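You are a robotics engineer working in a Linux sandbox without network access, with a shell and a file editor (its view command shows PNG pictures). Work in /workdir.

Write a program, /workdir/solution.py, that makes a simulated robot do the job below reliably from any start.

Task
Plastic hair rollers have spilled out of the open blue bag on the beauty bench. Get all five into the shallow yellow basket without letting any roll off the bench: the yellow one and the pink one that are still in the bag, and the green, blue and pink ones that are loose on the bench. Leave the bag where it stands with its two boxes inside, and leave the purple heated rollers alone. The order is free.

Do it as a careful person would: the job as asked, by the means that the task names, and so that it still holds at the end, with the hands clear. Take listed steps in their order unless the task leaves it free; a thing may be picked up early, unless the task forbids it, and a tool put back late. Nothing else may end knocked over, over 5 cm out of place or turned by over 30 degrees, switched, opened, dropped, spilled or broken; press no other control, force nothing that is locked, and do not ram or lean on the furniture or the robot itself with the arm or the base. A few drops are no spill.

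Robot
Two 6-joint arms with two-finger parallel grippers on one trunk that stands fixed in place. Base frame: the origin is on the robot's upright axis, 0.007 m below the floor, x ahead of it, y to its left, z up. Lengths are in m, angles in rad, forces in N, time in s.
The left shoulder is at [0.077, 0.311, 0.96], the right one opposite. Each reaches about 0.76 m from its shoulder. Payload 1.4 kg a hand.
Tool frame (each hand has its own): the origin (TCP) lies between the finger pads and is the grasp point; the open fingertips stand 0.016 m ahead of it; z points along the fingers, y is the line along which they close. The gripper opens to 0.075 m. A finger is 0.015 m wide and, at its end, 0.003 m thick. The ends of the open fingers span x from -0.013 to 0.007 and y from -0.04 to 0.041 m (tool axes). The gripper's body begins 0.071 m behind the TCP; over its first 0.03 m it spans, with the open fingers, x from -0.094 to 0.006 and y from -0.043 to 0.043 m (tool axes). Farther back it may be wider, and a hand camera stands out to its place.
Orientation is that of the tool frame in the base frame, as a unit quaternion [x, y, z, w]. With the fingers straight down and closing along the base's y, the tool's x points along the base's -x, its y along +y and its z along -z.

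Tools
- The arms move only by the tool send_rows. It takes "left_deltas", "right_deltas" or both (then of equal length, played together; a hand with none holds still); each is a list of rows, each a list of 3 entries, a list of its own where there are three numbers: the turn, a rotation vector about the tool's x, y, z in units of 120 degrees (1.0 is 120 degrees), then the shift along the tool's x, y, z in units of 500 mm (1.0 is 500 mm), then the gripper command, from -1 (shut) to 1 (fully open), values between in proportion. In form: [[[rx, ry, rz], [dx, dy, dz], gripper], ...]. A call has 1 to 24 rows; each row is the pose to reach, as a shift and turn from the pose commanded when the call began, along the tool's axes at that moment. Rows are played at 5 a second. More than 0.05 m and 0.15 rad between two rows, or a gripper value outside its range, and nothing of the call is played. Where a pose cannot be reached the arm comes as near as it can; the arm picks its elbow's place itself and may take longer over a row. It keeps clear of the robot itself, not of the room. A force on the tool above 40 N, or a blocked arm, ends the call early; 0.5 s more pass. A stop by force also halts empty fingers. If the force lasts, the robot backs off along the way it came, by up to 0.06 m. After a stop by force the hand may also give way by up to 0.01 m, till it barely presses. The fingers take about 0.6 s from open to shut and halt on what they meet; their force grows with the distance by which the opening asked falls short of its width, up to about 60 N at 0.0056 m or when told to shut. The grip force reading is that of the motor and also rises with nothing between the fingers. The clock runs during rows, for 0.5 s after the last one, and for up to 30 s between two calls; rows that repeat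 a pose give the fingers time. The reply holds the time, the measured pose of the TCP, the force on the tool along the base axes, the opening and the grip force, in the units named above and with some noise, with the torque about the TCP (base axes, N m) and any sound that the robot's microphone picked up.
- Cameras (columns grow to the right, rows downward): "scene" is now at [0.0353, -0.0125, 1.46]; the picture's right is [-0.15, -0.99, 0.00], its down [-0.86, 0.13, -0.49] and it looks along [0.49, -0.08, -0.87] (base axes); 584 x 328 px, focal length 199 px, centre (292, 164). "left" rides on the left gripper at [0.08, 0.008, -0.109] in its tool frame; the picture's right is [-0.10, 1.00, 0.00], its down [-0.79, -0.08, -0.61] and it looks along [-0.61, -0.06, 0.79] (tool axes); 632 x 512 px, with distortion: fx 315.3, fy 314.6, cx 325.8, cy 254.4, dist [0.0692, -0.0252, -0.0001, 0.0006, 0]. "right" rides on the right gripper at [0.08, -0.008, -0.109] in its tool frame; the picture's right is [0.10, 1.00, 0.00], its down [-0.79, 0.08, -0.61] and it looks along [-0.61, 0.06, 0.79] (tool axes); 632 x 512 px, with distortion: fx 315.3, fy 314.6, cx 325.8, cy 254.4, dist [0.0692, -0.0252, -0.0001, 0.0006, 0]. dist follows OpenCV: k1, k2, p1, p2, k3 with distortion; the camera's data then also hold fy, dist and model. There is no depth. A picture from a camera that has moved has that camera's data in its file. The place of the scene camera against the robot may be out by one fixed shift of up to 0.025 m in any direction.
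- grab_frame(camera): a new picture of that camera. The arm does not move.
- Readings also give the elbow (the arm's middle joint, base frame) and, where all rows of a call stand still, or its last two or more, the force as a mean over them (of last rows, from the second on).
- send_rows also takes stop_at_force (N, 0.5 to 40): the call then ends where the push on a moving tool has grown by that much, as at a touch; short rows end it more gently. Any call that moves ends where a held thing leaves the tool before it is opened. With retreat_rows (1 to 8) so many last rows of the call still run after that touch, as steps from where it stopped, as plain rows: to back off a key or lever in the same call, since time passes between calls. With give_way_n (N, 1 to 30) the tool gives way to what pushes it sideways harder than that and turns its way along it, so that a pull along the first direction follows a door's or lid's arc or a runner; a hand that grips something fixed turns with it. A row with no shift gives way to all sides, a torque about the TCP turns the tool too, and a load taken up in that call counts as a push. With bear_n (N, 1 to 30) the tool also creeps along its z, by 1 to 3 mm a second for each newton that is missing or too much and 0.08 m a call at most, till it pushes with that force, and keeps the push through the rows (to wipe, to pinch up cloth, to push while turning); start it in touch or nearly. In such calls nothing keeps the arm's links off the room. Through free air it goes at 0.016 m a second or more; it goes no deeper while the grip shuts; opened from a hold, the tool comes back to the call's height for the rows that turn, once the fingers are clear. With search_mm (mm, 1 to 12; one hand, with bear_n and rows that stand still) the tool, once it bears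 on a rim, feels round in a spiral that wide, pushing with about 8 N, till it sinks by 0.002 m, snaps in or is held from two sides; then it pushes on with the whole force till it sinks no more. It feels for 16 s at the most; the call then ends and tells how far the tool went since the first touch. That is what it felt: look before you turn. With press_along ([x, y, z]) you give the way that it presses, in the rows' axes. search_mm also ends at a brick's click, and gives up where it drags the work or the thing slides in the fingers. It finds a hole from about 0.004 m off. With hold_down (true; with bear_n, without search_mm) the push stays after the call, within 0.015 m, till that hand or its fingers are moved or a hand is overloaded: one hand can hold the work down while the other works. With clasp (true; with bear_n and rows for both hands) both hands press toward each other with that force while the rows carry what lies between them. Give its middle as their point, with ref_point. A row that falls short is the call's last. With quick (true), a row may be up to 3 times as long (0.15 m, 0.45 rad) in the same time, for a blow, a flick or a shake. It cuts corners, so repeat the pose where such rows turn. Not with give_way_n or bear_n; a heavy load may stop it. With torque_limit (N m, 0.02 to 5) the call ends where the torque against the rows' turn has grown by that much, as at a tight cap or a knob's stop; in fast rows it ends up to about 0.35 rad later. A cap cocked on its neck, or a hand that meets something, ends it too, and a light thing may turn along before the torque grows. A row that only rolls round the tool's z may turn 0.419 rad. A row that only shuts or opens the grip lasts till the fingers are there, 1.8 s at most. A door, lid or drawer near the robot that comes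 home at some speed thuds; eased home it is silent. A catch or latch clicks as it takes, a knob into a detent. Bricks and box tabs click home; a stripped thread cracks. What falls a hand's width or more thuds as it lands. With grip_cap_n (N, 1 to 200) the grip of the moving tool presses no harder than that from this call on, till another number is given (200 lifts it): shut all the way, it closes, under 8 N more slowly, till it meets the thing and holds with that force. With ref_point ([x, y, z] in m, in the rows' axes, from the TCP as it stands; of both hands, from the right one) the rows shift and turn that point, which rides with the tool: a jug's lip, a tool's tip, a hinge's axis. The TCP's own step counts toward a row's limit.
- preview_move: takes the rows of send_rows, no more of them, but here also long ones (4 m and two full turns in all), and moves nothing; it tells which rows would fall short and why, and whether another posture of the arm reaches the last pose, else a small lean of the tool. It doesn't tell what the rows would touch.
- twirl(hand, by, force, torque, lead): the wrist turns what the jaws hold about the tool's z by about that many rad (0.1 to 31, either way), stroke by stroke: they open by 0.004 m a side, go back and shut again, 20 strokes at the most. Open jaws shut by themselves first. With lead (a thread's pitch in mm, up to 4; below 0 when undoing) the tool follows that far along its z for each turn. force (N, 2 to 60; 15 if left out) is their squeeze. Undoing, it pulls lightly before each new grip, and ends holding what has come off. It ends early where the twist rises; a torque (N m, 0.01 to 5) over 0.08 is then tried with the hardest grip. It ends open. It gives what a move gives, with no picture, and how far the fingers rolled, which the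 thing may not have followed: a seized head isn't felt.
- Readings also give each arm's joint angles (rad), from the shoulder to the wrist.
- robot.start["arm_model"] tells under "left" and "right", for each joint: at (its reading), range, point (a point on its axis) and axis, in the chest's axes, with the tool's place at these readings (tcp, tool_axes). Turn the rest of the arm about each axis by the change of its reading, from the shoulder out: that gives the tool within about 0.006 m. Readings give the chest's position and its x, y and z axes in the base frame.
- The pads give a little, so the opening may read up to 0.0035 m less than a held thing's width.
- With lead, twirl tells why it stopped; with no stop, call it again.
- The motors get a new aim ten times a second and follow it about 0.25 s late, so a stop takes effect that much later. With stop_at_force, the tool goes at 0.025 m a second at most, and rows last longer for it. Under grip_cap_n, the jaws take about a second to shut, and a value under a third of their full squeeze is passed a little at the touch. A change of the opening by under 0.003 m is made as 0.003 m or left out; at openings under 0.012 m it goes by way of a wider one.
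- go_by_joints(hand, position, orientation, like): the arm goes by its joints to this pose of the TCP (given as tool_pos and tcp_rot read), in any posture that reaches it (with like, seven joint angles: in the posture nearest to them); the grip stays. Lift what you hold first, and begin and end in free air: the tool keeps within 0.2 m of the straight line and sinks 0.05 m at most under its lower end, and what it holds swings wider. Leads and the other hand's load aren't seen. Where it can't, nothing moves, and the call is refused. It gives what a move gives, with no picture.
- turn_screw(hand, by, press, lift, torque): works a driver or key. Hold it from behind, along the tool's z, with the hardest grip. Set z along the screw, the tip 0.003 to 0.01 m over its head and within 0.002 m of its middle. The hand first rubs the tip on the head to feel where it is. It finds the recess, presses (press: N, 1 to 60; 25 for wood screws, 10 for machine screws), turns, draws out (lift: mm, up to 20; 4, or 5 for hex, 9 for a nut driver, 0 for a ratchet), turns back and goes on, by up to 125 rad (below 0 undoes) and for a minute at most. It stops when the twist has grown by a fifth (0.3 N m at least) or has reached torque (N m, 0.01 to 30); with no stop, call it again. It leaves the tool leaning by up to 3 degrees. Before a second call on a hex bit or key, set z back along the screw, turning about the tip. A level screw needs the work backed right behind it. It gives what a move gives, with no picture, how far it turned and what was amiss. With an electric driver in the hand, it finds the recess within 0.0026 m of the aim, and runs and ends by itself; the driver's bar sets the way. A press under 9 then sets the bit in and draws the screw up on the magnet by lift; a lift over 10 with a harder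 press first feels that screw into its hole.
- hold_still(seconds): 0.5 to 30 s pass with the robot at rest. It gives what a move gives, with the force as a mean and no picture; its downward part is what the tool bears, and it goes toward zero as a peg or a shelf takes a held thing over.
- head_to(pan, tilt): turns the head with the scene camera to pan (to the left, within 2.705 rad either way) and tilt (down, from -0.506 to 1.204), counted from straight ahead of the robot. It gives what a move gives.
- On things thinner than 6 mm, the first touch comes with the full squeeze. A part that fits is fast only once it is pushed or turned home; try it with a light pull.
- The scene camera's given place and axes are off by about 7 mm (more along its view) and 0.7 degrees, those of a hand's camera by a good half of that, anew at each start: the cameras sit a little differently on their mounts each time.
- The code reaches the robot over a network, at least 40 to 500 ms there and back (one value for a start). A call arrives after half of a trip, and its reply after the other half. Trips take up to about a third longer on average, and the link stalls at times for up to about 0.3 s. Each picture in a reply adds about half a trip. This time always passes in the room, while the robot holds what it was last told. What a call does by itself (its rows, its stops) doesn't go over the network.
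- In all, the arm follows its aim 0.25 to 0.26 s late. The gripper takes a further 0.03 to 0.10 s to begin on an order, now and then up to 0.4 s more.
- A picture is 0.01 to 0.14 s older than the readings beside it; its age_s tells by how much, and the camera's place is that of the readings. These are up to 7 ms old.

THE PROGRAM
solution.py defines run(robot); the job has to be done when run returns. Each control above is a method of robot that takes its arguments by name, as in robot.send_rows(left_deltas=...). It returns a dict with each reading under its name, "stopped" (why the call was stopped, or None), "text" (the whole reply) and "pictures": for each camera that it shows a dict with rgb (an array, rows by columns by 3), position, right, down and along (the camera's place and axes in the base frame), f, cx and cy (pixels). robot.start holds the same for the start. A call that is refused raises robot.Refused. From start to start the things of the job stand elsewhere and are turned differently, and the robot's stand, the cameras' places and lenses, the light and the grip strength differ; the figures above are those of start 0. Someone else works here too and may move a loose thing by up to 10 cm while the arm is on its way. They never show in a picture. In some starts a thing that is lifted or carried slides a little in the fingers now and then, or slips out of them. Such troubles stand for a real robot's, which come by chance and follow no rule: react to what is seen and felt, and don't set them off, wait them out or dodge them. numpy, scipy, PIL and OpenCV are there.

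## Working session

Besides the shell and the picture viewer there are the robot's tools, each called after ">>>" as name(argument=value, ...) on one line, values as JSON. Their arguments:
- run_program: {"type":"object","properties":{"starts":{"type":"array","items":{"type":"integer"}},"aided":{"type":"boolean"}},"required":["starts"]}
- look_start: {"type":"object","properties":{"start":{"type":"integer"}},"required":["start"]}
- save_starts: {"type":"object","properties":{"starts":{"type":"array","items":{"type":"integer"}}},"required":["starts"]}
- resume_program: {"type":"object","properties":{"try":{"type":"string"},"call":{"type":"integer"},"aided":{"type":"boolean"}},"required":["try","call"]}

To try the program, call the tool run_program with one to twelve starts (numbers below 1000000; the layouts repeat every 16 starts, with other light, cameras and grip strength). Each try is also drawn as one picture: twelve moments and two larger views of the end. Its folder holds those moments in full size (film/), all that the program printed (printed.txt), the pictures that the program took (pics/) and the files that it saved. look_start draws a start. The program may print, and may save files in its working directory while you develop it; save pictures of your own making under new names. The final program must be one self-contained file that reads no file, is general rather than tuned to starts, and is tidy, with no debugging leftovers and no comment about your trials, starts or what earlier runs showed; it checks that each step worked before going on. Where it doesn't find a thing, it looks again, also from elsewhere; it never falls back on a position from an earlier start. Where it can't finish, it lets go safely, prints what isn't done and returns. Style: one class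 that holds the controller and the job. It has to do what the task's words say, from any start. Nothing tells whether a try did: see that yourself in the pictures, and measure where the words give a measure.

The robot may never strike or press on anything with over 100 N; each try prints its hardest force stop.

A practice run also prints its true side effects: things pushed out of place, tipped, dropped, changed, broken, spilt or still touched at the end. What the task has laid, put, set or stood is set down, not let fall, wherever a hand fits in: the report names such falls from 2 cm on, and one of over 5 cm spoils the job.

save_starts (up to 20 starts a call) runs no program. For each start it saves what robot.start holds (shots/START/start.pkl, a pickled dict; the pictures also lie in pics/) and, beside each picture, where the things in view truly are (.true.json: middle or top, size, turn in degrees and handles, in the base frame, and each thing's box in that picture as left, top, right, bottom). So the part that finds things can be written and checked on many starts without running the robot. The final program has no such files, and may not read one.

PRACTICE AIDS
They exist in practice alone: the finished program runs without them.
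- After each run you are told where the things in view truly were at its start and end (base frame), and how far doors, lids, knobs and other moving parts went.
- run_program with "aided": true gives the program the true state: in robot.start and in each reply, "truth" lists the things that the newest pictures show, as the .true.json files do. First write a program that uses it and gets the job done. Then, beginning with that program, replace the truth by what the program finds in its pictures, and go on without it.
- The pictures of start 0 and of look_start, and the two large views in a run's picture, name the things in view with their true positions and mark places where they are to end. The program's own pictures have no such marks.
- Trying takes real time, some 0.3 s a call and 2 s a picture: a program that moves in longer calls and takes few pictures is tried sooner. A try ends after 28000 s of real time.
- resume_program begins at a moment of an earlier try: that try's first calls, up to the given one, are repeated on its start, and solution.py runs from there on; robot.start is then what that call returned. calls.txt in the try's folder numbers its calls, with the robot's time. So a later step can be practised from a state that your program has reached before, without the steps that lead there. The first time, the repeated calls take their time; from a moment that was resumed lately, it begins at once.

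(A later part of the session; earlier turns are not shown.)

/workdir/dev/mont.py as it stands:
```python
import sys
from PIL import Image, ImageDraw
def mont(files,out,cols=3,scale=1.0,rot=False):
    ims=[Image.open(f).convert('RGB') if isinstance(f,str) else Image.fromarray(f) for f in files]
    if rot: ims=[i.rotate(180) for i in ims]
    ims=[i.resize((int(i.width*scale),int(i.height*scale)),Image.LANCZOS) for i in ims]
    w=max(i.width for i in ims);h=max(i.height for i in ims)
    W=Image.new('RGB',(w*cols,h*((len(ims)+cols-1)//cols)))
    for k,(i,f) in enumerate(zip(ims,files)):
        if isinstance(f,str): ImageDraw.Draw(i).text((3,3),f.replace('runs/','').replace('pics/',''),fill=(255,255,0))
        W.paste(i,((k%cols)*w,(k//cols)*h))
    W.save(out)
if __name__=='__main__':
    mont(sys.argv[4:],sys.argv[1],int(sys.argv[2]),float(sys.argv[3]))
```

View /workdir/runs/011_start812264/film.png

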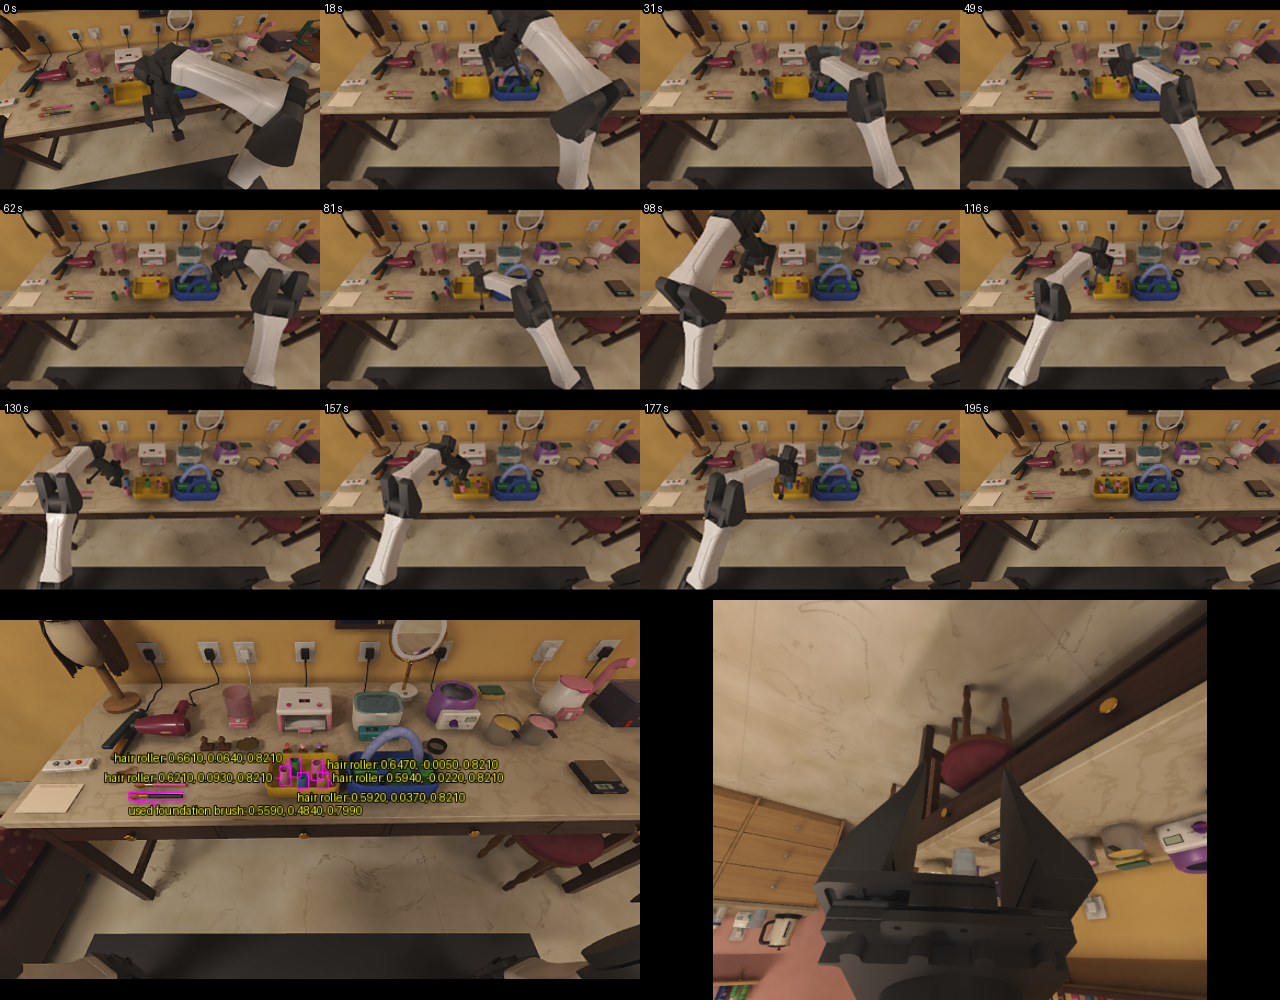

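>>> run_program(starts=[300,7021,15838,90015,123468,234589,345682,567891,678900,789015,890126,999983], aided=false)

```text
start 300: the program ran to its end; ended at 198 s after 96 calls; force stops 0; side effects: none; picture: runs/012_start300/film.png
truly, at the start (base frame, m): hair roller middle [0.374, 0.215, 0.818], turned 90.0 degrees; peg basket top [0.397, -0.011, 0.791], turned -4.0 degrees; hair roller middle [0.489, 0.3, 0.818], turned 138.0 degrees; hair roller middle [0.395, 0.149, 0.818], turned -137.0 degrees; hair roller middle [0.421, -0.148, 0.886], turned 89.0 degrees; hair roller middle [0.413, -0.34, 0.902], turned 82.0 degrees; prayer beads box middle [0.412, -0.166, 0.826], turned 89.0 degrees; baby bag middle [0.42, -0.243, 0.889], turned 89.0 degrees; peg basket middle [0.397, -0.011, 0.813], turned -4.0 degrees; laundry soap box middle [0.41, -0.291, 0.835], turned 82.0 degrees; gel nail on its stand middle [0.583, 0.083, 0.805], turned 89.0 degrees; gel nail on its stand middle [0.582, 0.028, 0.805], turned 89.0 degrees; dish of henna paste middle [0.607, 0.222, 0.798], turned 89.0 degrees; gel nail on its stand middle [0.581, -0.027, 0.805], turned 89.0 degrees; paisley henna block middle [0.609, 0.307, 0.814], turned 89.0 degrees; beauty bench second drawer middle [0.487, 0.027, 0.678], slid to 0.0 (shut 0.0, open 0.311)
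truly, at the end (base frame, m): hair roller middle [0.394, -0.037, 0.822], turned 40.0 degrees; peg basket top [0.397, -0.011, 0.791], turned -4.0 degrees; hair roller middle [0.44, 0.012, 0.822], turned 72.0 degrees; hair roller middle [0.456, -0.042, 0.822], turned -123.0 degrees; hair roller middle [0.325, -0.018, 0.822], turned 128.0 degrees; hair roller middle [0.369, 0.004, 0.822], turned 86.0 degrees; used foundation brush middle [0.391, 0.477, 0.8], turned 89.0 degrees; used foundation brush middle [0.436, 0.475, 0.8], turned 89.0 degrees; laundry soap box middle [0.411, -0.291, 0.835], turned 80.0 degrees; baby bag middle [0.42, -0.243, 0.889], turned 89.0 degrees; practice pad middle [0.401, 0.798, 0.791], turned -91.0 degrees
truly, parts that move: beauty bench second drawer slides from 0 (shut) to 311 (open) mm: 0 at the start, 0 to 0 on the way, 0 at the end; ultrasonic cleaner start key slides from 0 (shut) to 3 (open) mm: -0 at the start, -0 to -0 on the way, -0 at the end; beauty bench third drawer slides from 0 (shut) to 311 (open) mm: 0 at the start, 0 to 0 on the way, 0 at the end; wax warmer dial turns from 0 (shut) to 160 (open) degrees: 0 at the start, 0 to 0 on the way, 0 at the end; ultrasonic cleaner lid turns from 0 (shut) to 105 (open) degrees: -0 at the start, -0 to -0 on the way, -0 at the end; nail lamp 60 second key slides from 0 (shut) to 3 (open) mm: -0 at the start, -0 to -0 on the way, -0 at the end; nail lamp 30 second key slides from 0 (shut) to 3 (open) mm: -0 at the start, -0 to -0 on the way, -0 at the end; brush washer key slides from 0 (shut) to 3 (open) mm: -0 at the start, -0 to -0 on the way, -0 at the end
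All five rollers are in the basket.

start 7021: the program ran to its end; ended at 177 s after 95 calls; force stops 0; side effects: none; picture: runs/012_start7021/film.png
truly, at the start (base frame, m): hair roller middle [0.402, 0.189, 0.805], turned 92.0 degrees; peg basket top [0.466, 0.028, 0.778], turned 179.0 degrees; hair roller middle [0.55, 0.299, 0.805], turned -167.0 degrees; hair roller middle [0.528, 0.252, 0.805], turned -180.0 degrees; hair roller middle [0.462, -0.137, 0.873], turned 89.0 degrees; hair roller middle [0.455, -0.329, 0.889], turned 82.0 degrees; prayer beads box middle [0.453, -0.155, 0.813], turned 89.0 degrees; peg basket middle [0.466, 0.028, 0.8], turned 179.0 degrees; baby bag middle [0.461, -0.232, 0.876], turned 89.0 degrees; laundry soap box middle [0.452, -0.28, 0.822], turned 82.0 degrees; gel nail on its stand middle [0.623, 0.095, 0.792], turned 89.0 degrees; gel nail on its stand middle [0.622, 0.04, 0.792], turned 89.0 degrees; gel nail on its stand middle [0.621, -0.015, 0.792], turned 89.0 degrees; dish of henna paste middle [0.646, 0.234, 0.785], turned 89.0 degrees; beauty bench second drawer middle [0.527, 0.039, 0.665], slid to 0.0 (shut 0.0, open 0.311); used foundation brush middle [0.429, 0.487, 0.787], turned 89.0 degrees
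truly, at the end (base frame, m): hair roller middle [0.453, 0.015, 0.809], turned 76.0 degrees; peg basket top [0.466, 0.028, 0.778], turned 179.0 degrees; hair roller middle [0.511, 0.052, 0.809], turned 124.0 degrees; hair roller middle [0.524, 0.004, 0.809], turned 95.0 degrees; hair roller middle [0.395, 0.014, 0.809], turned 112.0 degrees; hair roller middle [0.423, 0.056, 0.809], turned 113.0 degrees; used foundation brush middle [0.429, 0.487, 0.787], turned 89.0 degrees; used foundation brush middle [0.474, 0.487, 0.787], turned 89.0 degrees; laundry soap box middle [0.453, -0.28, 0.822], turned 80.0 degrees
truly, parts that move: beauty bench second drawer slides from 0 (shut) to 311 (open) mm: 0 at the start, 0 to 0 on the way, 0 at the end; ultrasonic cleaner start key slides from 0 (shut) to 3 (open) mm: -0 at the start, -0 to -0 on the way, -0 at the end; beauty bench third drawer slides from 0 (shut) to 311 (open) mm: 0 at the start, 0 to 0 on the way, 0 at the end; wax warmer dial turns from 0 (shut) to 160 (open) degrees: 0 at the start, 0 to 0 on the way, 0 at the end; ultrasonic cleaner lid turns from 0 (shut) to 105 (open) degrees: -0 at the start, -0 to -0 on the way, -0 at the end; nail lamp 30 second key slides from 0 (shut) to 3 (open) mm: -0 at the start, -0 to -0 on the way, -0 at the end; nail lamp 60 second key slides from 0 (shut) to 3 (open) mm: -0 at the start, -0 to -0 on the way, -0 at the end; brush washer key slides from 0 (shut) to 3 (open) mm: -0 at the start, -0 to -0 on the way, -0 at the end
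All five rollers are in the basket.

start 15838: the program ran to its end; ended at 192 s after 90 calls; force stops 0; side effects: none; picture: runs/012_start15838/film.png
truly, at the start (base frame, m): hair roller middle [0.414, 0.196, 0.82], turned 76.0 degrees; peg basket top [0.475, 0.048, 0.793], turned -26.0 degrees; hair roller middle [0.579, 0.263, 0.82], turned -124.0 degrees; hair roller middle [0.41, 0.303, 0.82], turned 56.0 degrees; hair roller middle [0.488, -0.164, 0.888], turned 89.0 degrees; hair roller middle [0.48, -0.356, 0.904], turned 82.0 degrees; prayer beads box middle [0.479, -0.182, 0.828], turned 89.0 degrees; used foundation brush middle [0.456, 0.461, 0.801], turned 89.0 degrees; baby bag middle [0.487, -0.259, 0.891], turned 89.0 degrees; peg basket middle [0.475, 0.048, 0.815], turned -26.0 degrees; used foundation brush middle [0.501, 0.46, 0.801], turned 89.0 degrees; laundry soap box middle [0.478, -0.307, 0.836], turned 82.0 degrees; practice pad middle [0.465, 0.782, 0.793], turned -91.0 degrees
truly, at the end (base frame, m): hair roller middle [0.52, 0.01, 0.824], turned 93.0 degrees; peg basket top [0.475, 0.048, 0.793], turned -26.0 degrees; hair roller middle [0.422, 0.102, 0.824], turned -164.0 degrees; hair roller middle [0.502, 0.065, 0.824], turned 43.0 degrees; hair roller middle [0.456, 0.072, 0.824], turned 163.0 degrees; hair roller middle [0.434, 0.027, 0.824], turned 111.0 degrees; used foundation brush middle [0.456, 0.461, 0.801], turned 89.0 degrees; used foundation brush middle [0.501, 0.46, 0.801], turned 89.0 degrees; laundry soap box middle [0.478, -0.307, 0.836], turned 81.0 degrees; baby bag middle [0.487, -0.259, 0.891], turned 89.0 degrees
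truly, parts that move: beauty bench second drawer slides from 0 (shut) to 311 (open) mm: 0 at the start, 0 to 0 on the way, 0 at the end; ultrasonic cleaner start key slides from 0 (shut) to 3 (open) mm: -0 at the start, -0 to -0 on the way, -0 at the end; nail lamp 60 second key slides from 0 (shut) to 3 (open) mm: -0 at the start, -0 to -0 on the way, -0 at the end; nail lamp 30 second key slides from 0 (shut) to 3 (open) mm: -0 at the start, -0 to -0 on the way, -0 at the end; beauty bench third drawer slides from 0 (shut) to 311 (open) mm: 0 at the start, 0 to 0 on the way, 0 at the end; wax warmer dial turns from 0 (shut) to 160 (open) degrees: 0 at the start, 0 to 0 on the way, 0 at the end; ultrasonic cleaner lid turns from 0 (shut) to 105 (open) degrees: -0 at the start, -0 to -0 on the way, -0 at the end; beauty bench first drawer slides from 0 (shut) to 311 (open) mm: 0 at the start, 0 to 0 on the way, 0 at the end
All five rollers are in the basket.

start 90015: the program ran to its end; ended at 286 s after 143 calls; force stops 0; side effects: none; picture: runs/012_start90015/film.png
truly, at the start (base frame, m): hair roller middle [0.395, 0.201, 0.819], turned -72.0 degrees; peg basket top [0.458, 0.08, 0.792], turned 173.0 degrees; hair roller middle [0.501, 0.228, 0.819], turned -61.0 degrees; hair roller middle [0.485, -0.099, 0.887], turned 88.0 degrees; hair roller middle [0.474, -0.291, 0.903], turned 81.0 degrees; laundry soap box middle [0.472, -0.242, 0.836], turned 81.0 degrees; baby bag middle [0.483, -0.194, 0.89], turned 88.0 degrees; prayer beads box middle [0.476, -0.117, 0.827], turned 88.0 degrees; peg basket middle [0.458, 0.08, 0.814], turned 173.0 degrees; beauty bench third drawer middle [0.532, -0.469, 0.679], slid to 0.0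 (shut 0.0, open 0.311); tarnished bangle middle [0.64, -0.401, 0.799], turned 88.0 degrees; ultrasonic cleaner start key middle [0.706, -0.245, 0.832], slid to -0.0 (shut 0.0, open 0.003); gel nail on its stand middle [0.651, 0.129, 0.806], turned 88.0 degrees; gel nail on its stand middle [0.649, 0.074, 0.806], turned 88.0 degrees
truly, at the end (base frame, m): hair roller middle [0.515, 0.06, 0.823], turned -8.0 degrees; peg basket top [0.458, 0.08, 0.792], turned 173.0 degrees; hair roller middle [0.543, 0.355, 0.819], turned 63.0 degrees; hair roller middle [0.491, 0.1, 0.823], turned -83.0 degrees; hair roller middle [0.434, 0.118, 0.823], turned -161.0 degrees; hair roller middle [0.442, 0.057, 0.823], turned 100.0 degrees; used foundation brush middle [0.466, 0.526, 0.801], turned 88.0 degrees; used foundation brush middle [0.511, 0.524, 0.801], turned 88.0 degrees; laundry soap box middle [0.473, -0.242, 0.836], turned 79.0 degrees
truly, parts that move: beauty bench third drawer slides from 0 (shut) to 311 (open) mm: 0 at the start, 0 to 0 on the way, 0 at the end; ultrasonic cleaner start key slides from 0 (shut) to 3 (open) mm: -0 at the start, -0 to -0 on the way, -0 at the end; beauty bench second drawer slides from 0 (shut) to 311 (open) mm: 0 at the start, 0 to 0 on the way, 0 at the end; ultrasonic cleaner lid turns from 0 (shut) to 105 (open) degrees: -0 at the start, -0 to -0 on the way, -0 at the end; nail lamp 60 second key slides from 0 (shut) to 3 (open) mm: -0 at the start, -0 to -0 on the way, -0 at the end; wax warmer dial turns from 0 (shut) to 160 (open) degrees: 0 at the start, 0 to 0 on the way, 0 at the end; nail lamp 30 second key slides from 0 (shut) to 3 (open) mm: -0 at the start, -0 to -0 on the way, -0 at the end; brush washer key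 slides from 0 (shut) to 3 (open) mm: -0 at the start, -0 to -0 on the way, -0 at the end
Not seen in the basket: pink roller from the bench

start 123468: the program ran to its end; ended at 172 s after 97 calls; force stops 0; side effects: none; picture: runs/012_start123468/film.png
truly, at the start (base frame, m): hair roller middle [0.574, 0.21, 0.818], turned 90.0 degrees; peg basket top [0.597, -0.016, 0.791], turned -4.0 degrees; hair roller middle [0.689, 0.295, 0.818], turned 138.0 degrees; hair roller middle [0.595, 0.143, 0.818], turned -137.0 degrees; hair roller middle [0.621, -0.153, 0.886], turned 89.0 degrees; used foundation brush middle [0.591, 0.472, 0.799], turned 89.0 degrees; prayer beads box middle [0.612, -0.171, 0.826], turned 89.0 degrees; peg basket middle [0.597, -0.016, 0.813], turned -4.0 degrees; baby bag middle [0.62, -0.248, 0.889], turned 89.0 degrees; used foundation brush middle [0.636, 0.47, 0.799], turned 89.0 degrees
truly, at the end (base frame, m): hair roller middle [0.541, 0.023, 0.822], turned 47.0 degrees; peg basket top [0.597, -0.016, 0.791], turned -4.0 degrees; hair roller middle [0.599, 0.011, 0.822], turned 110.0 degrees; hair roller middle [0.52, -0.036, 0.822], turned -131.0 degrees; hair roller middle [0.637, -0.047, 0.822], turned 144.0 degrees; hair roller middle [0.562, -0.042, 0.822], turned 107.0 degrees
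truly, parts that move: ultrasonic cleaner start key slides from 0 (shut) to 3 (open) mm: -0 at the start, -0 to -0 on the way, -0 at the end; beauty bench second drawer slides from 0 (shut) to 311 (open) mm: 0 at the start, 0 to 0 on the way, 0 at the end; nail lamp 60 second key slides from 0 (shut) to 3 (open) mm: -0 at the start, -0 to -0 on the way, -0 at the end; ultrasonic cleaner lid turns from 0 (shut) to 105 (open) degrees: -0 at the start, -0 to -0 on the way, -0 at the end; nail lamp 30 second key slides from 0 (shut) to 3 (open) mm: -0 at the start, -0 to -0 on the way, -0 at the end; beauty bench third drawer slides from 0 (shut) to 311 (open) mm: 0 at the start, 0 to 0 on the way, 0 at the end; wax warmer dial turns from 0 (shut) to 160 (open) degrees: 0 at the start, 0 to 0 on the way, 0 at the end; brush washer key slides from 0 (shut) to 3 (open) mm: -0 at the start, -0 to -0 on the way, -0 at the end
All five rollers are in the basket.

start 234589: the program ran to its end; ended at 252 s after 110 calls; force stops 0; side effects: none; picture: runs/012_start234589/film.png
truly, at the start (base frame, m): hair roller middle [0.402, 0.189, 0.803], turned 92.0 degrees; peg basket top [0.466, 0.028, 0.776], turned 179.0 degrees; hair roller middle [0.55, 0.299, 0.803], turned -167.0 degrees; hair roller middle [0.528, 0.252, 0.803], turned -180.0 degrees; hair roller middle [0.462, -0.137, 0.871], turned 89.0 degrees; hair roller middle [0.455, -0.329, 0.887], turned 82.0 degrees; used foundation brush middle [0.428, 0.488, 0.785], turned 89.0 degrees; prayer beads box middle [0.453, -0.155, 0.811], turned 89.0 degrees; baby bag middle [0.461, -0.232, 0.874], turned 89.0 degrees; peg basket middle [0.466, 0.028, 0.798], turned 179.0 degrees;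 used foundation brush middle [0.473, 0.487, 0.785], turned 89.0 degrees; laundry soap box middle [0.452, -0.28, 0.82], turned 82.0 degrees; gel nail on its stand middle [0.621, -0.015, 0.79], turned 89.0 degrees; gel nail on its stand middle [0.622, 0.04, 0.79], turned 89.0 degrees; practice pad middle [0.436, 0.809, 0.776], turned -91.0 degrees
truly, at the end (base frame, m): hair roller middle [0.422, 0.003, 0.807], turned 42.0 degrees; peg basket top [0.466, 0.028, 0.776], turned 179.0 degrees; hair roller middle [0.467, 0.041, 0.807], turned -153.0 degrees; hair roller middle [0.508, 0.053, 0.807], turned 80.0 degrees; hair roller middle [0.535, 0.015, 0.807], turned 128.0 degrees; hair roller middle [0.408, 0.054, 0.807], turned 112.0 degrees; used foundation brush middle [0.428, 0.488, 0.785], turned 89.0 degrees; used foundation brush middle [0.473, 0.487, 0.785], turned 89.0 degrees; laundry soap box middle [0.453, -0.28, 0.82], turned 81.0 degrees
truly, parts that move: beauty bench second drawer slides from 0 (shut) to 311 (open) mm: 0 at the start, 0 to 0 on the way, 0 at the end; nail lamp 60 second key slides from 0 (shut) to 3 (open) mm: -0 at the start, -0 to -0 on the way, -0 at the end; ultrasonic cleaner start key slides from 0 (shut) to 3 (open) mm: -0 at the start, -0 to -0 on the way, -0 at the end; nail lamp 30 second key slides from 0 (shut) to 3 (open) mm: -0 at the start, -0 to -0 on the way, -0 at the end; nail lamp tray slides from 0 (shut) to 110 (open) mm: 0 at the start, 0 to 0 on the way, 0 at the end; wax warmer dial turns from 0 (shut) to 160 (open) degrees: 0 at the start, 0 to 0 on the way, 0 at the end; beauty bench third drawer slides from 0 (shut) to 311 (open) mm: 0 at the start, 0 to 0 on the way, 0 at the end; ultrasonic cleaner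 lid turns from 0 (shut) to 105 (open) degrees: -0 at the start, -0 to -0 on the way, -0 at the end
All five rollers are in the basket.

start 345682: the program ran to its end; ended at 197 s after 95 calls; force stops 0; side effects: none; picture: runs/012_start345682/film.png
truly, at the start (base frame, m): hair roller middle [0.543, 0.248, 0.814], turned 46.0 degrees; peg basket top [0.618, -0.026, 0.787], turned 2.0 degrees; hair roller middle [0.636, 0.106, 0.814], turned -90.0 degrees; hair roller middle [0.707, 0.316, 0.814], turned 114.0 degrees; hair roller middle [0.618, -0.169, 0.882], turned 91.0 degrees; used foundation brush middle [0.568, 0.454, 0.795], turned 90.0 degrees; prayer beads box middle [0.609, -0.187, 0.822], turned 91.0 degrees; used foundation brush middle [0.613, 0.455, 0.795], turned 90.0 degrees; baby bag middle [0.619, -0.264, 0.885], turned 90.0 degrees; peg basket middle [0.618, -0.026, 0.809], turned 2.0 degrees
truly, at the end (base frame, m): hair roller middle [0.552, -0.054, 0.818], turned 67.0 degrees; peg basket top [0.618, -0.026, 0.787], turned 2.0 degrees; hair roller middle [0.562, 0.009, 0.818], turned -147.0 degrees; hair roller middle [0.608, -0.004, 0.818], turned 84.0 degrees; hair roller middle [0.635, -0.038, 0.818], turned 119.0 degrees; hair roller middle [0.591, -0.064, 0.818], turned 96.0 degrees
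truly, parts that move: ultrasonic cleaner start key slides from 0 (shut) to 3 (open) mm: -0 at the start, -0 to -0 on the way, -0 at the end; beauty bench second drawer slides from 0 (shut) to 311 (open) mm: 0 at the start, 0 to 0 on the way, 0 at the end; nail lamp 60 second key slides from 0 (shut) to 3 (open) mm: -0 at the start, -0 to -0 on the way, -0 at the end; ultrasonic cleaner lid turns from 0 (shut) to 105 (open) degrees: -0 at the start, -0 to -0 on the way, -0 at the end; nail lamp 30 second key slides from 0 (shut) to 3 (open) mm: -0 at the start, -0 to -0 on the way, -0 at the end; beauty bench third drawer slides from 0 (shut) to 311 (open) mm: 0 at the start, 0 to 0 on the way, 0 at the end; wax warmer dial turns from 0 (shut) to 160 (open) degrees: 0 at the start, 0 to 0 on the way, 0 at the end; brush washer key slides from 0 (shut) to 3 (open) mm: -0 at the start, -0 to -0 on the way, -0 at the end
All five rollers are in the basket.

start 567891: the program ran to its end; ended at 181 s after 94 calls; force stops 0; side effects: none; picture: runs/012_start567891/film.png
truly, at the start (base frame, m): hair roller middle [0.381, 0.223, 0.801], turned 129.0 degrees; peg basket top [0.432, 0.05, 0.774], turned -93.0 degrees; hair roller middle [0.472, 0.236, 0.801], turned 94.0 degrees; hair roller middle [0.541, 0.36, 0.801], turned -119.0 degrees; hair roller middle [0.496, -0.128, 0.869], turned 92.0 degrees; hair roller middle [0.497, -0.32, 0.885], turned 84.0 degrees; peg basket middle [0.432, 0.05, 0.796], turned -93.0 degrees; prayer beads box middle [0.487, -0.146, 0.809], turned 92.0 degrees; baby bag middle [0.499, -0.223, 0.872], turned 92.0 degrees; laundry soap box middle [0.492, -0.271, 0.818], turned 84.0 degrees; used foundation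 brush middle [0.434, 0.495, 0.783], turned 92.0 degrees; gel nail on its stand middle [0.646, 0.111, 0.788], turned 92.0 degrees; gel nail on its stand middle [0.649, 0.001, 0.788], turned 92.0 degrees; gel nail on its stand middle [0.647, 0.056, 0.788], turned 92.0 degrees
truly, at the end (base frame, m): hair roller middle [0.398, 0.108, 0.805], turned 143.0 degrees; peg basket top [0.432, 0.049, 0.774], turned -93.0 degrees; hair roller middle [0.441, -0.009, 0.805], turned 48.0 degrees; hair roller middle [0.391, -0.008, 0.805], turned -124.0 degrees; hair roller middle [0.447, 0.104, 0.805], turned 179.0 degrees; hair roller middle [0.433, 0.052, 0.805], turned 110.0 degrees; used foundation brush middle [0.434, 0.495, 0.783], turned 92.0 degrees; used foundation brush middle [0.479, 0.496, 0.783], turned 92.0 degrees
truly, parts that move: beauty bench second drawer slides from 0 (shut) to 311 (open) mm: 0 at the start, 0 to 0 on the way, 0 at the end; ultrasonic cleaner start key slides from 0 (shut) to 3 (open) mm: -0 at the start, -0 to -0 on the way, -0 at the end; nail lamp 60 second key slides from 0 (shut) to 3 (open) mm: -0 at the start, -0 to -0 on the way, -0 at the end; beauty bench third drawer slides from 0 (shut) to 311 (open) mm: 0 at the start, 0 to 0 on the way, 0 at the end; wax warmer dial turns from 0 (shut) to 160 (open) degrees: 0 at the start, 0 to 0 on the way, 0 at the end; ultrasonic cleaner lid turns from 0 (shut) to 105 (open) degrees: -0 at the start, -0 to -0 on the way, -0 at the end; nail lamp 30 second key slides from 0 (shut) to 3 (open) mm: -0 at the start, -0 to -0 on the way, -0 at the end; beauty bench first drawer slides from 0 (shut) to 311 (open) mm: 0 at the start, 0 to 0 on the way, 0 at the end
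All five rollers are in the basket.

start 678900: the program ran to its end; ended at 170 s after 96 calls; force stops 0; side effects: none; picture: runs/012_start678900/film.png
truly, at the start (base frame, m): hair roller middle [0.416, 0.202, 0.802], turned -17.0 degrees; peg basket top [0.483, 0.09, 0.775], turned -173.0 degrees; hair roller middle [0.564, 0.287, 0.802], turned 94.0 degrees; hair roller middle [0.477, 0.29, 0.802], turned -23.0 degrees; hair roller middle [0.502, -0.074, 0.87], turned 97.0 degrees; hair roller middle [0.521, -0.266, 0.886], turned 90.0 degrees; used foundation brush middle [0.384, 0.54, 0.784], turned 97.0 degrees; used foundation brush middle [0.428, 0.545, 0.784], turned 97.0 degrees; prayer beads box middle [0.495, -0.093, 0.81], turned 97.0 degrees; baby bag middle [0.514, -0.169, 0.873], turned 97.0 degrees; laundry soap box middle [0.511, -0.217, 0.819], turned 90.0 degrees; peg basket middle [0.483, 0.09, 0.797], turned -173.0 degrees; border henna block middle [0.616, 0.463, 0.798], turned 97.0 degrees
truly, at the end (base frame, m): hair roller middle [0.536, 0.12, 0.806], turned 10.0 degrees; peg basket top [0.483, 0.09, 0.775], turned -173.0 degrees; hair roller middle [0.486, 0.077, 0.806], turned 68.0 degrees; hair roller middle [0.543, 0.071, 0.806], turned -93.0 degrees; hair roller middle [0.415, 0.056, 0.806], turned 118.0 degrees; hair roller middle [0.438, 0.099, 0.806], turned 95.0 degrees; used foundation brush middle [0.384, 0.54, 0.784], turned 97.0 degrees; used foundation brush middle [0.428, 0.545, 0.784], turned 97.0 degrees
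truly, parts that move: beauty bench second drawer slides from 0 (shut) to 311 (open) mm: 0 at the start, 0 to 0 on the way, 0 at the end; ultrasonic cleaner start key slides from 0 (shut) to 3 (open) mm: -0 at the start, -0 to -0 on the way, -0 at the end; nail lamp 60 second key slides from 0 (shut) to 3 (open) mm: -0 at the start, -0 to -0 on the way, -0 at the end; beauty bench third drawer slides from 0 (shut) to 311 (open) mm: 0 at the start, 0 to 0 on the way, 0 at the end; wax warmer dial turns from 0 (shut) to 160 (open) degrees: 0 at the start, 0 to 0 on the way, 0 at the end; ultrasonic cleaner lid turns from 0 (shut) to 105 (open) degrees: -0 at the start, -0 to -0 on the way, -0 at the end; nail lamp 30 second key slides from 0 (shut) to 3 (open) mm: -0 at the start, -0 to -0 on the way, -0 at the end; nail lamp tray slides from 0 (shut) to 110 (open) mm: 0 at the start, 0 to 0 on the way, 0 at the end
All five rollers are in the basket.

start 789015: the program ran to its end; ended at 185 s after 100 calls; force stops 0; side effects: none; picture: runs/012_start789015/film.png
truly, at the start (base frame, m): hair roller middle [0.568, 0.262, 0.8], turned 7.0 degrees; peg basket top [0.475, 0.038, 0.773], turned 167.0 degrees; hair roller middle [0.582, 0.194, 0.8], turned 83.0 degrees; hair roller middle [0.47, 0.306, 0.8], turned -19.0 degrees; hair roller middle [0.499, -0.131, 0.868], turned 87.0 degrees; hair roller middle [0.484, -0.323, 0.884], turned 80.0 degrees; prayer beads box middle [0.489, -0.148, 0.808], turned 87.0 degrees; baby bag middle [0.494, -0.226, 0.871], turned 87.0 degrees; used foundation brush middle [0.491, 0.495, 0.782], turned 87.0 degrees; peg basket middle [0.475, 0.038, 0.795], turned 167.0 degrees; laundry soap box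 middle [0.483, -0.273, 0.817], turned 80.0 degrees; used foundation brush middle [0.536, 0.492, 0.782], turned 87.0 degrees
truly, at the end (base frame, m): hair roller middle [0.402, 0.042, 0.804], turned 12.0 degrees; peg basket top [0.475, 0.038, 0.773], turned 167.0 degrees; hair roller middle [0.548, 0.031, 0.804], turned 81.0 degrees; hair roller middle [0.507, 0.043, 0.804], turned -50.0 degrees; hair roller middle [0.444, 0.022, 0.804], turned 164.0 degrees; hair roller middle [0.468, 0.067, 0.804], turned 121.0 degrees; used foundation brush middle [0.491, 0.495, 0.782], turned 87.0 degrees; used foundation brush middle [0.536, 0.492, 0.782], turned 87.0 degrees
truly, parts that move: ultrasonic cleaner start key slides from 0 (shut) to 3 (open) mm: -0 at the start, -0 to -0 on the way, -0 at the end; beauty bench second drawer slides from 0 (shut) to 311 (open) mm: 0 at the start, 0 to 0 on the way, 0 at the end; nail lamp 60 second key slides from 0 (shut) to 3 (open) mm: -0 at the start, -0 to -0 on the way, -0 at the end; ultrasonic cleaner lid turns from 0 (shut) to 105 (open) degrees: -0 at the start, -0 to -0 on the way, -0 at the end; beauty bench third drawer slides from 0 (shut) to 311 (open) mm: 0 at the start, 0 to 0 on the way, 0 at the end; wax warmer dial turns from 0 (shut) to 160 (open) degrees: 0 at the start, 0 to 0 on the way, 0 at the end; nail lamp 30 second key slides from 0 (shut) to 3 (open) mm: -0 at the start, -0 to -0 on the way, -0 at the end; brush washer key slides from 0 (shut) to 3 (open) mm: -0 at the start, -0 to -0 on the way, -0 at the end
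All five rollers are in the basket.

start 890126: the program ran to its end; ended at 164 s after 92 calls; force stops 0; side effects: none; picture: runs/012_start890126/film.png
truly, at the start (base frame, m): hair roller middle [0.413, 0.196, 0.805], turned 76.0 degrees; peg basket top [0.475, 0.048, 0.778], turned -26.0 degrees; hair roller middle [0.579, 0.263, 0.805], turned -124.0 degrees; hair roller middle [0.41, 0.303, 0.805], turned 56.0 degrees; hair roller middle [0.488, -0.164, 0.873], turned 89.0 degrees; hair roller middle [0.481, -0.356, 0.889], turned 82.0 degrees; peg basket middle [0.475, 0.048, 0.8], turned -26.0 degrees; prayer beads box middle [0.479, -0.182, 0.813], turned 89.0 degrees; baby bag middle [0.487, -0.259, 0.876], turned 89.0 degrees; laundry soap box middle [0.478, -0.307, 0.821], turned 82.0 degrees; gel nail on its stand middle [0.65, 0.068, 0.791], turned 89.0 degrees; used foundation brush middle [0.456, 0.461, 0.786], turned 89.0 degrees; gel nail on its stand middle [0.649, 0.013, 0.791], turned 89.0 degrees; dish of henna paste middle [0.673, 0.207, 0.785], turned 89.0 degrees; gel nail on its stand middle [0.647, -0.042, 0.791], turned 89.0 degrees; used foundation brush middle [0.501, 0.46, 0.786], turned 89.0 degrees
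truly, at the end (base frame, m): hair roller middle [0.445, 0.049, 0.809], turned 91.0 degrees; peg basket top [0.475, 0.048, 0.778], turned -26.0 degrees; hair roller middle [0.55, 0.04, 0.809], turned -146.0 degrees; hair roller middle [0.417, 0.091, 0.809], turned 34.0 degrees; hair roller middle [0.51, 0.057, 0.809], turned 169.0 degrees; hair roller middle [0.479, 0.021, 0.809], turned 91.0 degrees; used foundation brush middle [0.456, 0.461, 0.786], turned 89.0 degrees; used foundation brush middle [0.501, 0.46, 0.786], turned 89.0 degrees; laundry soap box middle [0.478, -0.307, 0.821], turned 81.0 degrees
truly, parts that move: beauty bench second drawer slides from 0 (shut) to 311 (open) mm: 0 at the start, 0 to 0 on the way, 0 at the end; ultrasonic cleaner start key slides from 0 (shut) to 3 (open) mm: -0 at the start, -0 to -0 on the way, -0 at the end; nail lamp 60 second key slides from 0 (shut) to 3 (open) mm: -0 at the start, -0 to -0 on the way, -0 at the end; nail lamp 30 second key slides from 0 (shut) to 3 (open) mm: -0 at the start, -0 to -0 on the way, -0 at the end; nail lamp tray slides from 0 (shut) to 110 (open) mm: 0 at the start, 0 to 0 on the way, 0 at the end; beauty bench third drawer slides from 0 (shut) to 311 (open) mm: 0 at the start, 0 to 0 on the way, 0 at the end; wax warmer dial turns from 0 (shut) to 160 (open) degrees: 0 at the start, 0 to 0 on the way, 0 at the end; ultrasonic cleaner lid turns from 0 (shut) to 105 (open) degrees: -0 at the start, -0 to -0 on the way, -0 at the end
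All five rollers are in the basket.

start 999983: the program ran to its end; ended at 183 s after 102 calls; force stops 0; side effects: none; picture: runs/012_start999983/film.png
truly, at the start (base frame, m): hair roller middle [0.493, 0.147, 0.813], turned -72.0 degrees; peg basket top [0.556, 0.026, 0.786], turned 173.0 degrees; hair roller middle [0.64, 0.301, 0.813], turned 63.0 degrees; hair roller middle [0.599, 0.174, 0.813], turned -61.0 degrees; hair roller middle [0.583, -0.153, 0.881], turned 88.0 degrees; hair roller middle [0.572, -0.345, 0.897], turned 81.0 degrees; peg basket middle [0.556, 0.026, 0.808], turned 173.0 degrees; prayer beads box middle [0.574, -0.171, 0.821], turned 88.0 degrees; baby bag middle [0.58, -0.248, 0.884], turned 88.0 degrees; laundry soap box middle [0.57, -0.296, 0.83], turned 81.0 degrees
truly, at the end (base frame, m): hair roller middle [0.551, 0.001, 0.817], turned 5.0 degrees; peg basket top [0.556, 0.026, 0.786], turned 173.0 degrees; hair roller middle [0.487, 0.061, 0.817], turned 66.0 degrees; hair roller middle [0.544, 0.051, 0.817], turned -120.0 degrees; hair roller middle [0.614, 0.009, 0.817], turned 149.0 degrees; hair roller middle [0.498, -0.002, 0.817], turned 130.0 degrees
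truly, parts that move: ultrasonic cleaner start key slides from 0 (shut) to 3 (open) mm: -0 at the start, -0 to -0 on the way, -0 at the end; beauty bench second drawer slides from 0 (shut) to 311 (open) mm: 0 at the start, 0 to 0 on the way, 0 at the end; nail lamp 60 second key slides from 0 (shut) to 3 (open) mm: -0 at the start, -0 to -0 on the way, -0 at the end; ultrasonic cleaner lid turns from 0 (shut) to 105 (open) degrees: -0 at the start, -0 to -0 on the way, -0 at the end; nail lamp 30 second key slides from 0 (shut) to 3 (open) mm: -0 at the start, -0 to -0 on the way, -0 at the end; beauty bench third drawer slides from 0 (shut) to 311 (open) mm: 0 at the start, 0 to 0 on the way, 0 at the end; wax warmer dial turns from 0 (shut) to 160 (open) degrees: 0 at the start, 0 to 0 on the way, 0 at the end; nail lamp tray slides from 0 (shut) to 110 (open) mm: 0 at the start, 0 to 0 on the way, 0 at the end
All five rollers are in the basket.
```

View /workdir/runs/012_start90015/film.png

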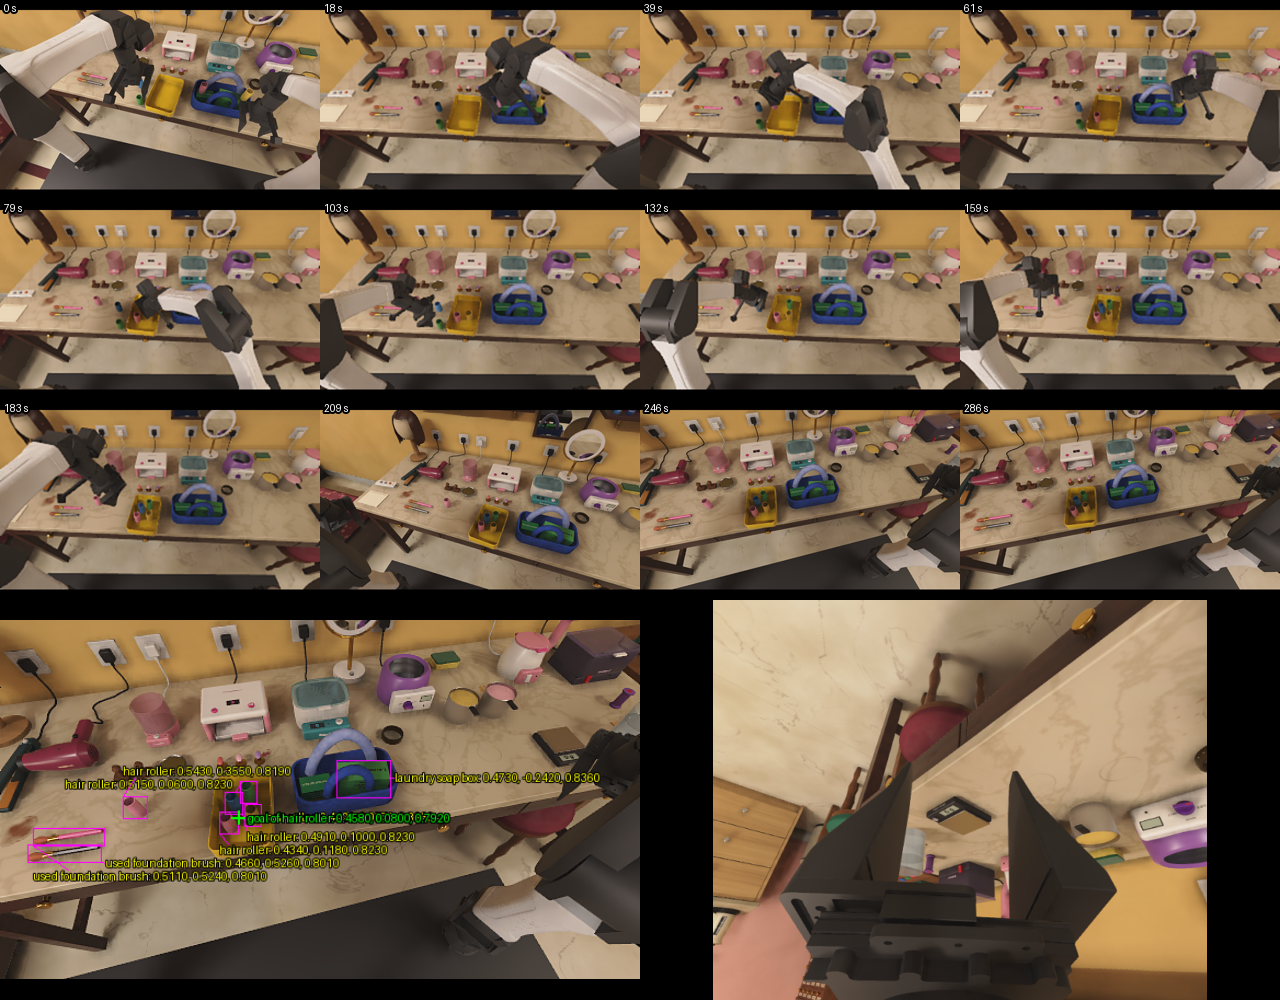

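```bash
cd /workdir && ls runs/012_start90015/pics | grep png | tr '\n' ' '; echo; cut -c1-110 runs/012_start90015/calls.txt | grep -v send_rows | tr '\n' ';' | cut -c1-3500; cat dev/snap.py dev/show.py dev/t15.py; ls shots | wc -l
```

```text
000_left.png 000_right.png 000_scene.png 005_scene.png 008_right.png 010_right.png 014_right.png 022_right.png 029_right.png 032_right.png 034_right.png 038_right.png 046_right.png 053_right.png 059_left.png 061_left.png 063_left.png 066_left.png 069_left.png 075_left.png 082_left.png 084_left.png 088_left.png 093_left.png 095_left.png 097_left.png 104_left.png 107_left.png 109_scene.png 111_left.png 113_left.png 116_left.png 118_left.png 120_left.png 123_left.png 127_right.png 129_right.png 131_right.png 136_scene.png 138_left.png 140_left.png 143_left.png 145_left.png 147_left.png 151_right.png 154_scene.png 156_left.png 158_left.png 160_left.png 163_left.png 165_left.png 167_left.png 171_right.png 
3 9.3 s head_to;4 9.4 s grab_frame;6 17.8 s grab_frame;8 22.5 s grab_frame;11 26.1 s grab_frame;17 40.8 s grab_frame;23 48.6 s grab_frame;25 55.0 s grab_frame;27 57.5 s grab_frame;30 60.8 s grab_frame;36 74.8 s grab_frame;42 82.5 s grab_frame;46 95.2 s grab_frame;48 97.2 s grab_frame;50 99.7 s grab_frame;52 103.6 s grab_frame;55 107.0 s grab_frame;59 117.2 s grab_frame;65 124.8 s grab_frame;67 128.1 s grab_frame;70 131.7 s grab_frame;74 139.9 s grab_frame;76 143.3 s grab_frame;78 147.1 s grab_frame;84 154.8 s grab_frame;86 158.8 s grab_frame;88 163.4 s grab_frame;90 167.5 s grab_frame;92 170.1 s grab_frame;94 173.6 s grab_frame;96 177.5 s grab_frame;98 180.0 s grab_frame;100 183.4 s grab_frame;103 194.0 s grab_frame;105 196.6 s grab_frame;107 200.4 s grab_frame;110 208.6 s head_to;111 208.7 s grab_frame;113 213.4 s grab_frame;115 216.5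 s grab_frame;117 221.8 s grab_frame;119 224.2 s grab_frame;121 227.8 s grab_frame;124 238.6 s grab_frame;126 245.5 s head_to;127 245.6 s grab_frame;129 250.1 s grab_frame;131 253.2 s grab_frame;133 257.9 s grab_frame;135 263.1 s grab_frame;137 265.7 s grab_frame;139 269.3 s grab_frame;142 280.2 s grab_frame;
# replay a run with the code that made it; store the job's state before each look
import sys,pickle,glob,copy,importlib.util
from multiprocessing import Pool
spec=importlib.util.spec_from_file_location('s',sys.argv[1]); S=importlib.util.module_from_spec(spec); spec.loader.exec_module(S)
class Done(BaseException): pass
class Replay:
    Refused=KeyError
    def __init__(s,st,log): s.start=st; s.log=log; s.i=0
    def __getattr__(s,n):
        def f(**k):
            if s.i>=min(len(s.log),260) or s.log[s.i][0]!=n: raise Done
            s.i+=1; return s.log[s.i-1][2]
        return f
def go(d):
    st,log=pickle.load(open(d+'/log.pkl','rb')); r=Replay(st,log); job=S.RollerJob(r); snaps=[]
    tv=job.take_view
    if st.get('truth') and hasattr(S,'inject'): S.inject(job,r)
    def take(arm=None):
        s=copy.deepcopy({k:v for k,v in job.__dict__.items() if k not in('robot','clutter') and not callable(v)}); s['clutter']=job.clutter
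        v=tv(arm); snaps.append((r.i,arm and arm.name,s,log[r.i-1][2])); return v
    job.take_view=take
    try: job.run()
    except Done: pass
    pickle.dump(snaps,open(d+'/snaps.pkl','wb')); print(d,r.i,len(log),len(snaps))
Pool(2).map(go,sorted(glob.glob(sys.argv[2])))
# show.py cols scale run:call,call ...   (outlines as believed after confirm)
import sys; sys.path.insert(0,'dev')
from t6 import *
ims=[]
for a in sys.argv[3:]:
    d,cs=a.split(':'); cs=[int(c) for c in cs.split(',')]
    for sn in pickle.load(open(f'runs/{d}/snaps.pkl','rb')):
        if sn[0] in cs:
            j,arm=load(sn); v=j.take_view(arm); im=draw(j,v,j.rollers+[j.basket]); cv2.putText(im,f'{d} {sn[0]}',(5,im.shape[0]-8),0,0.6,(255,255,0),1); ims.append(im[:400] if 0 else im)
mont(ims,'/tmp/a.png',int(sys.argv[1]),float(sys.argv[2]))
# first look on all logged runs + the hidden yellow of 009_start3
import sys; sys.path.insert(0,'dev')
from t6 import *
from multiprocessing import Pool
def first(d):
    sn=pickle.load(open(d+'/snaps.pkl','rb')); j,_=load(sn[0]); ref,_=load(sn[1])
    j.look_over_bench(*HEAD_POSES[0],False)
    return d[5:],[None if a.centre is None else round(1000*length(a.centre-b.centre)) for a,b in zip(j.rollers+[j.basket,j.bag],ref.rollers+[ref.basket,ref.bag])]
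for sn in pickle.load(open('runs/009_start3/snaps.pkl','rb')):
    if sn[0] in (37,39,98,100,103,105,107,109):
        j,arm=load(sn); r=j.rollers[1]; t=time.process_time(); j.look(arm,r,j.bag.centre); print(sn[0],r.seen,r.proven,mm(r.centre),round(time.process_time()-t,1))
for d,e in Pool(2).map(first,sorted(glob.glob('runs/00[6-9]_*'))):
    if None in e or max(e)>3: print(d,e)
36
```

```bash
cd /workdir && cp core.py core_v011.py && cat core.py dev/debug.py > solution.py && python3 - <<'E'
import cv2,numpy as np
d='runs/012_start90015/pics/'
ims=[cv2.imread(d+n+'_left.png') for n in ('059','107','111','113','116','138')]
cv2.imwrite('/tmp/a.png',cv2.resize(np.vstack([np.hstack(ims[:3]),np.hstack(ims[3:])]),None,fx=0.8,fy=0.8,interpolation=cv2.INTER_AREA))
E
cat dev/t6.py
```

```text
import sys,pickle,glob; sys.path.insert(0,'.'); sys.path.insert(0,'dev')
from solution import *
from mont import mont
class One:
    def __init__(s,o): s.o=o
    def grab_frame(s,camera): return s.o
def load(sn):
    j=RollerJob.__new__(RollerJob); j.__dict__.update(sn[2]); j.robot=One(sn[3])
    for r in j.rollers: r.size=None
    for r in j.rollers+[j.basket,j.bag]: r.__dict__.setdefault('proven',False); r.__dict__.setdefault('failed_axes',[])
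    j.basket.shape=np.r_[rim(*BASKET), rim(0.1064, 0.071, 0.017, 0.001)]; j.bag.shape=np.r_[rim(*BAG), rim(0.133, 0.073, 0.039, 0.003)]
    return j,next((a for a in j.arms if a.name==sn[1]),None)
def draw(j,v,things):
    im=(v.rgb.clip(0,1)*255).astype(np.uint8).copy()
    for t in j.known(things):
        b=in_front(v,t.shape@t.axes.T+t.centre)
        if len(b)>8:
            for p in project(v,j.outline(v,b)[0]): cv2.circle(im,tuple(int(x) for x in p),1,(255,255,255),-1)
    return im
if __name__=='__main__':
  ims=[]
  for d in sorted(glob.glob('runs/006_*')):
    out=[];n=0
    for sn in pickle.load(open(d+'/snaps.pkl','rb')):
        j,arm=load(sn)
        if arm and arm.held and j.pose(arm)[0][2]<0.16:
            v=j.take_view(arm); j.check_hold(v); fs=[]; f0=j.fit
            j.fit=lambda *a:(fs.append(f0(*a)),fs[-1])[1]
            ok=j.confirm(v,j.basket)
            if not ok:
                out.append(f'{sn[0]}:v{j.share_in_view(v,j.basket):.2f} c{j.coloured_share(v,j.basket):.2f}'+(f' s{fs[0].seen:.2f} q{fs[0].quality:.2f}' if fs else ''))
                if len(out)%7==1: ims.append(draw(j,v,[j.basket]+j.rollers))
            else: n+=1
    print(d,n,len(out),out[::4])
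  for i,im in enumerate(ims[:12]): cv2.imwrite(f'/tmp/m{i:02d}.png',im[...,::-1])
```

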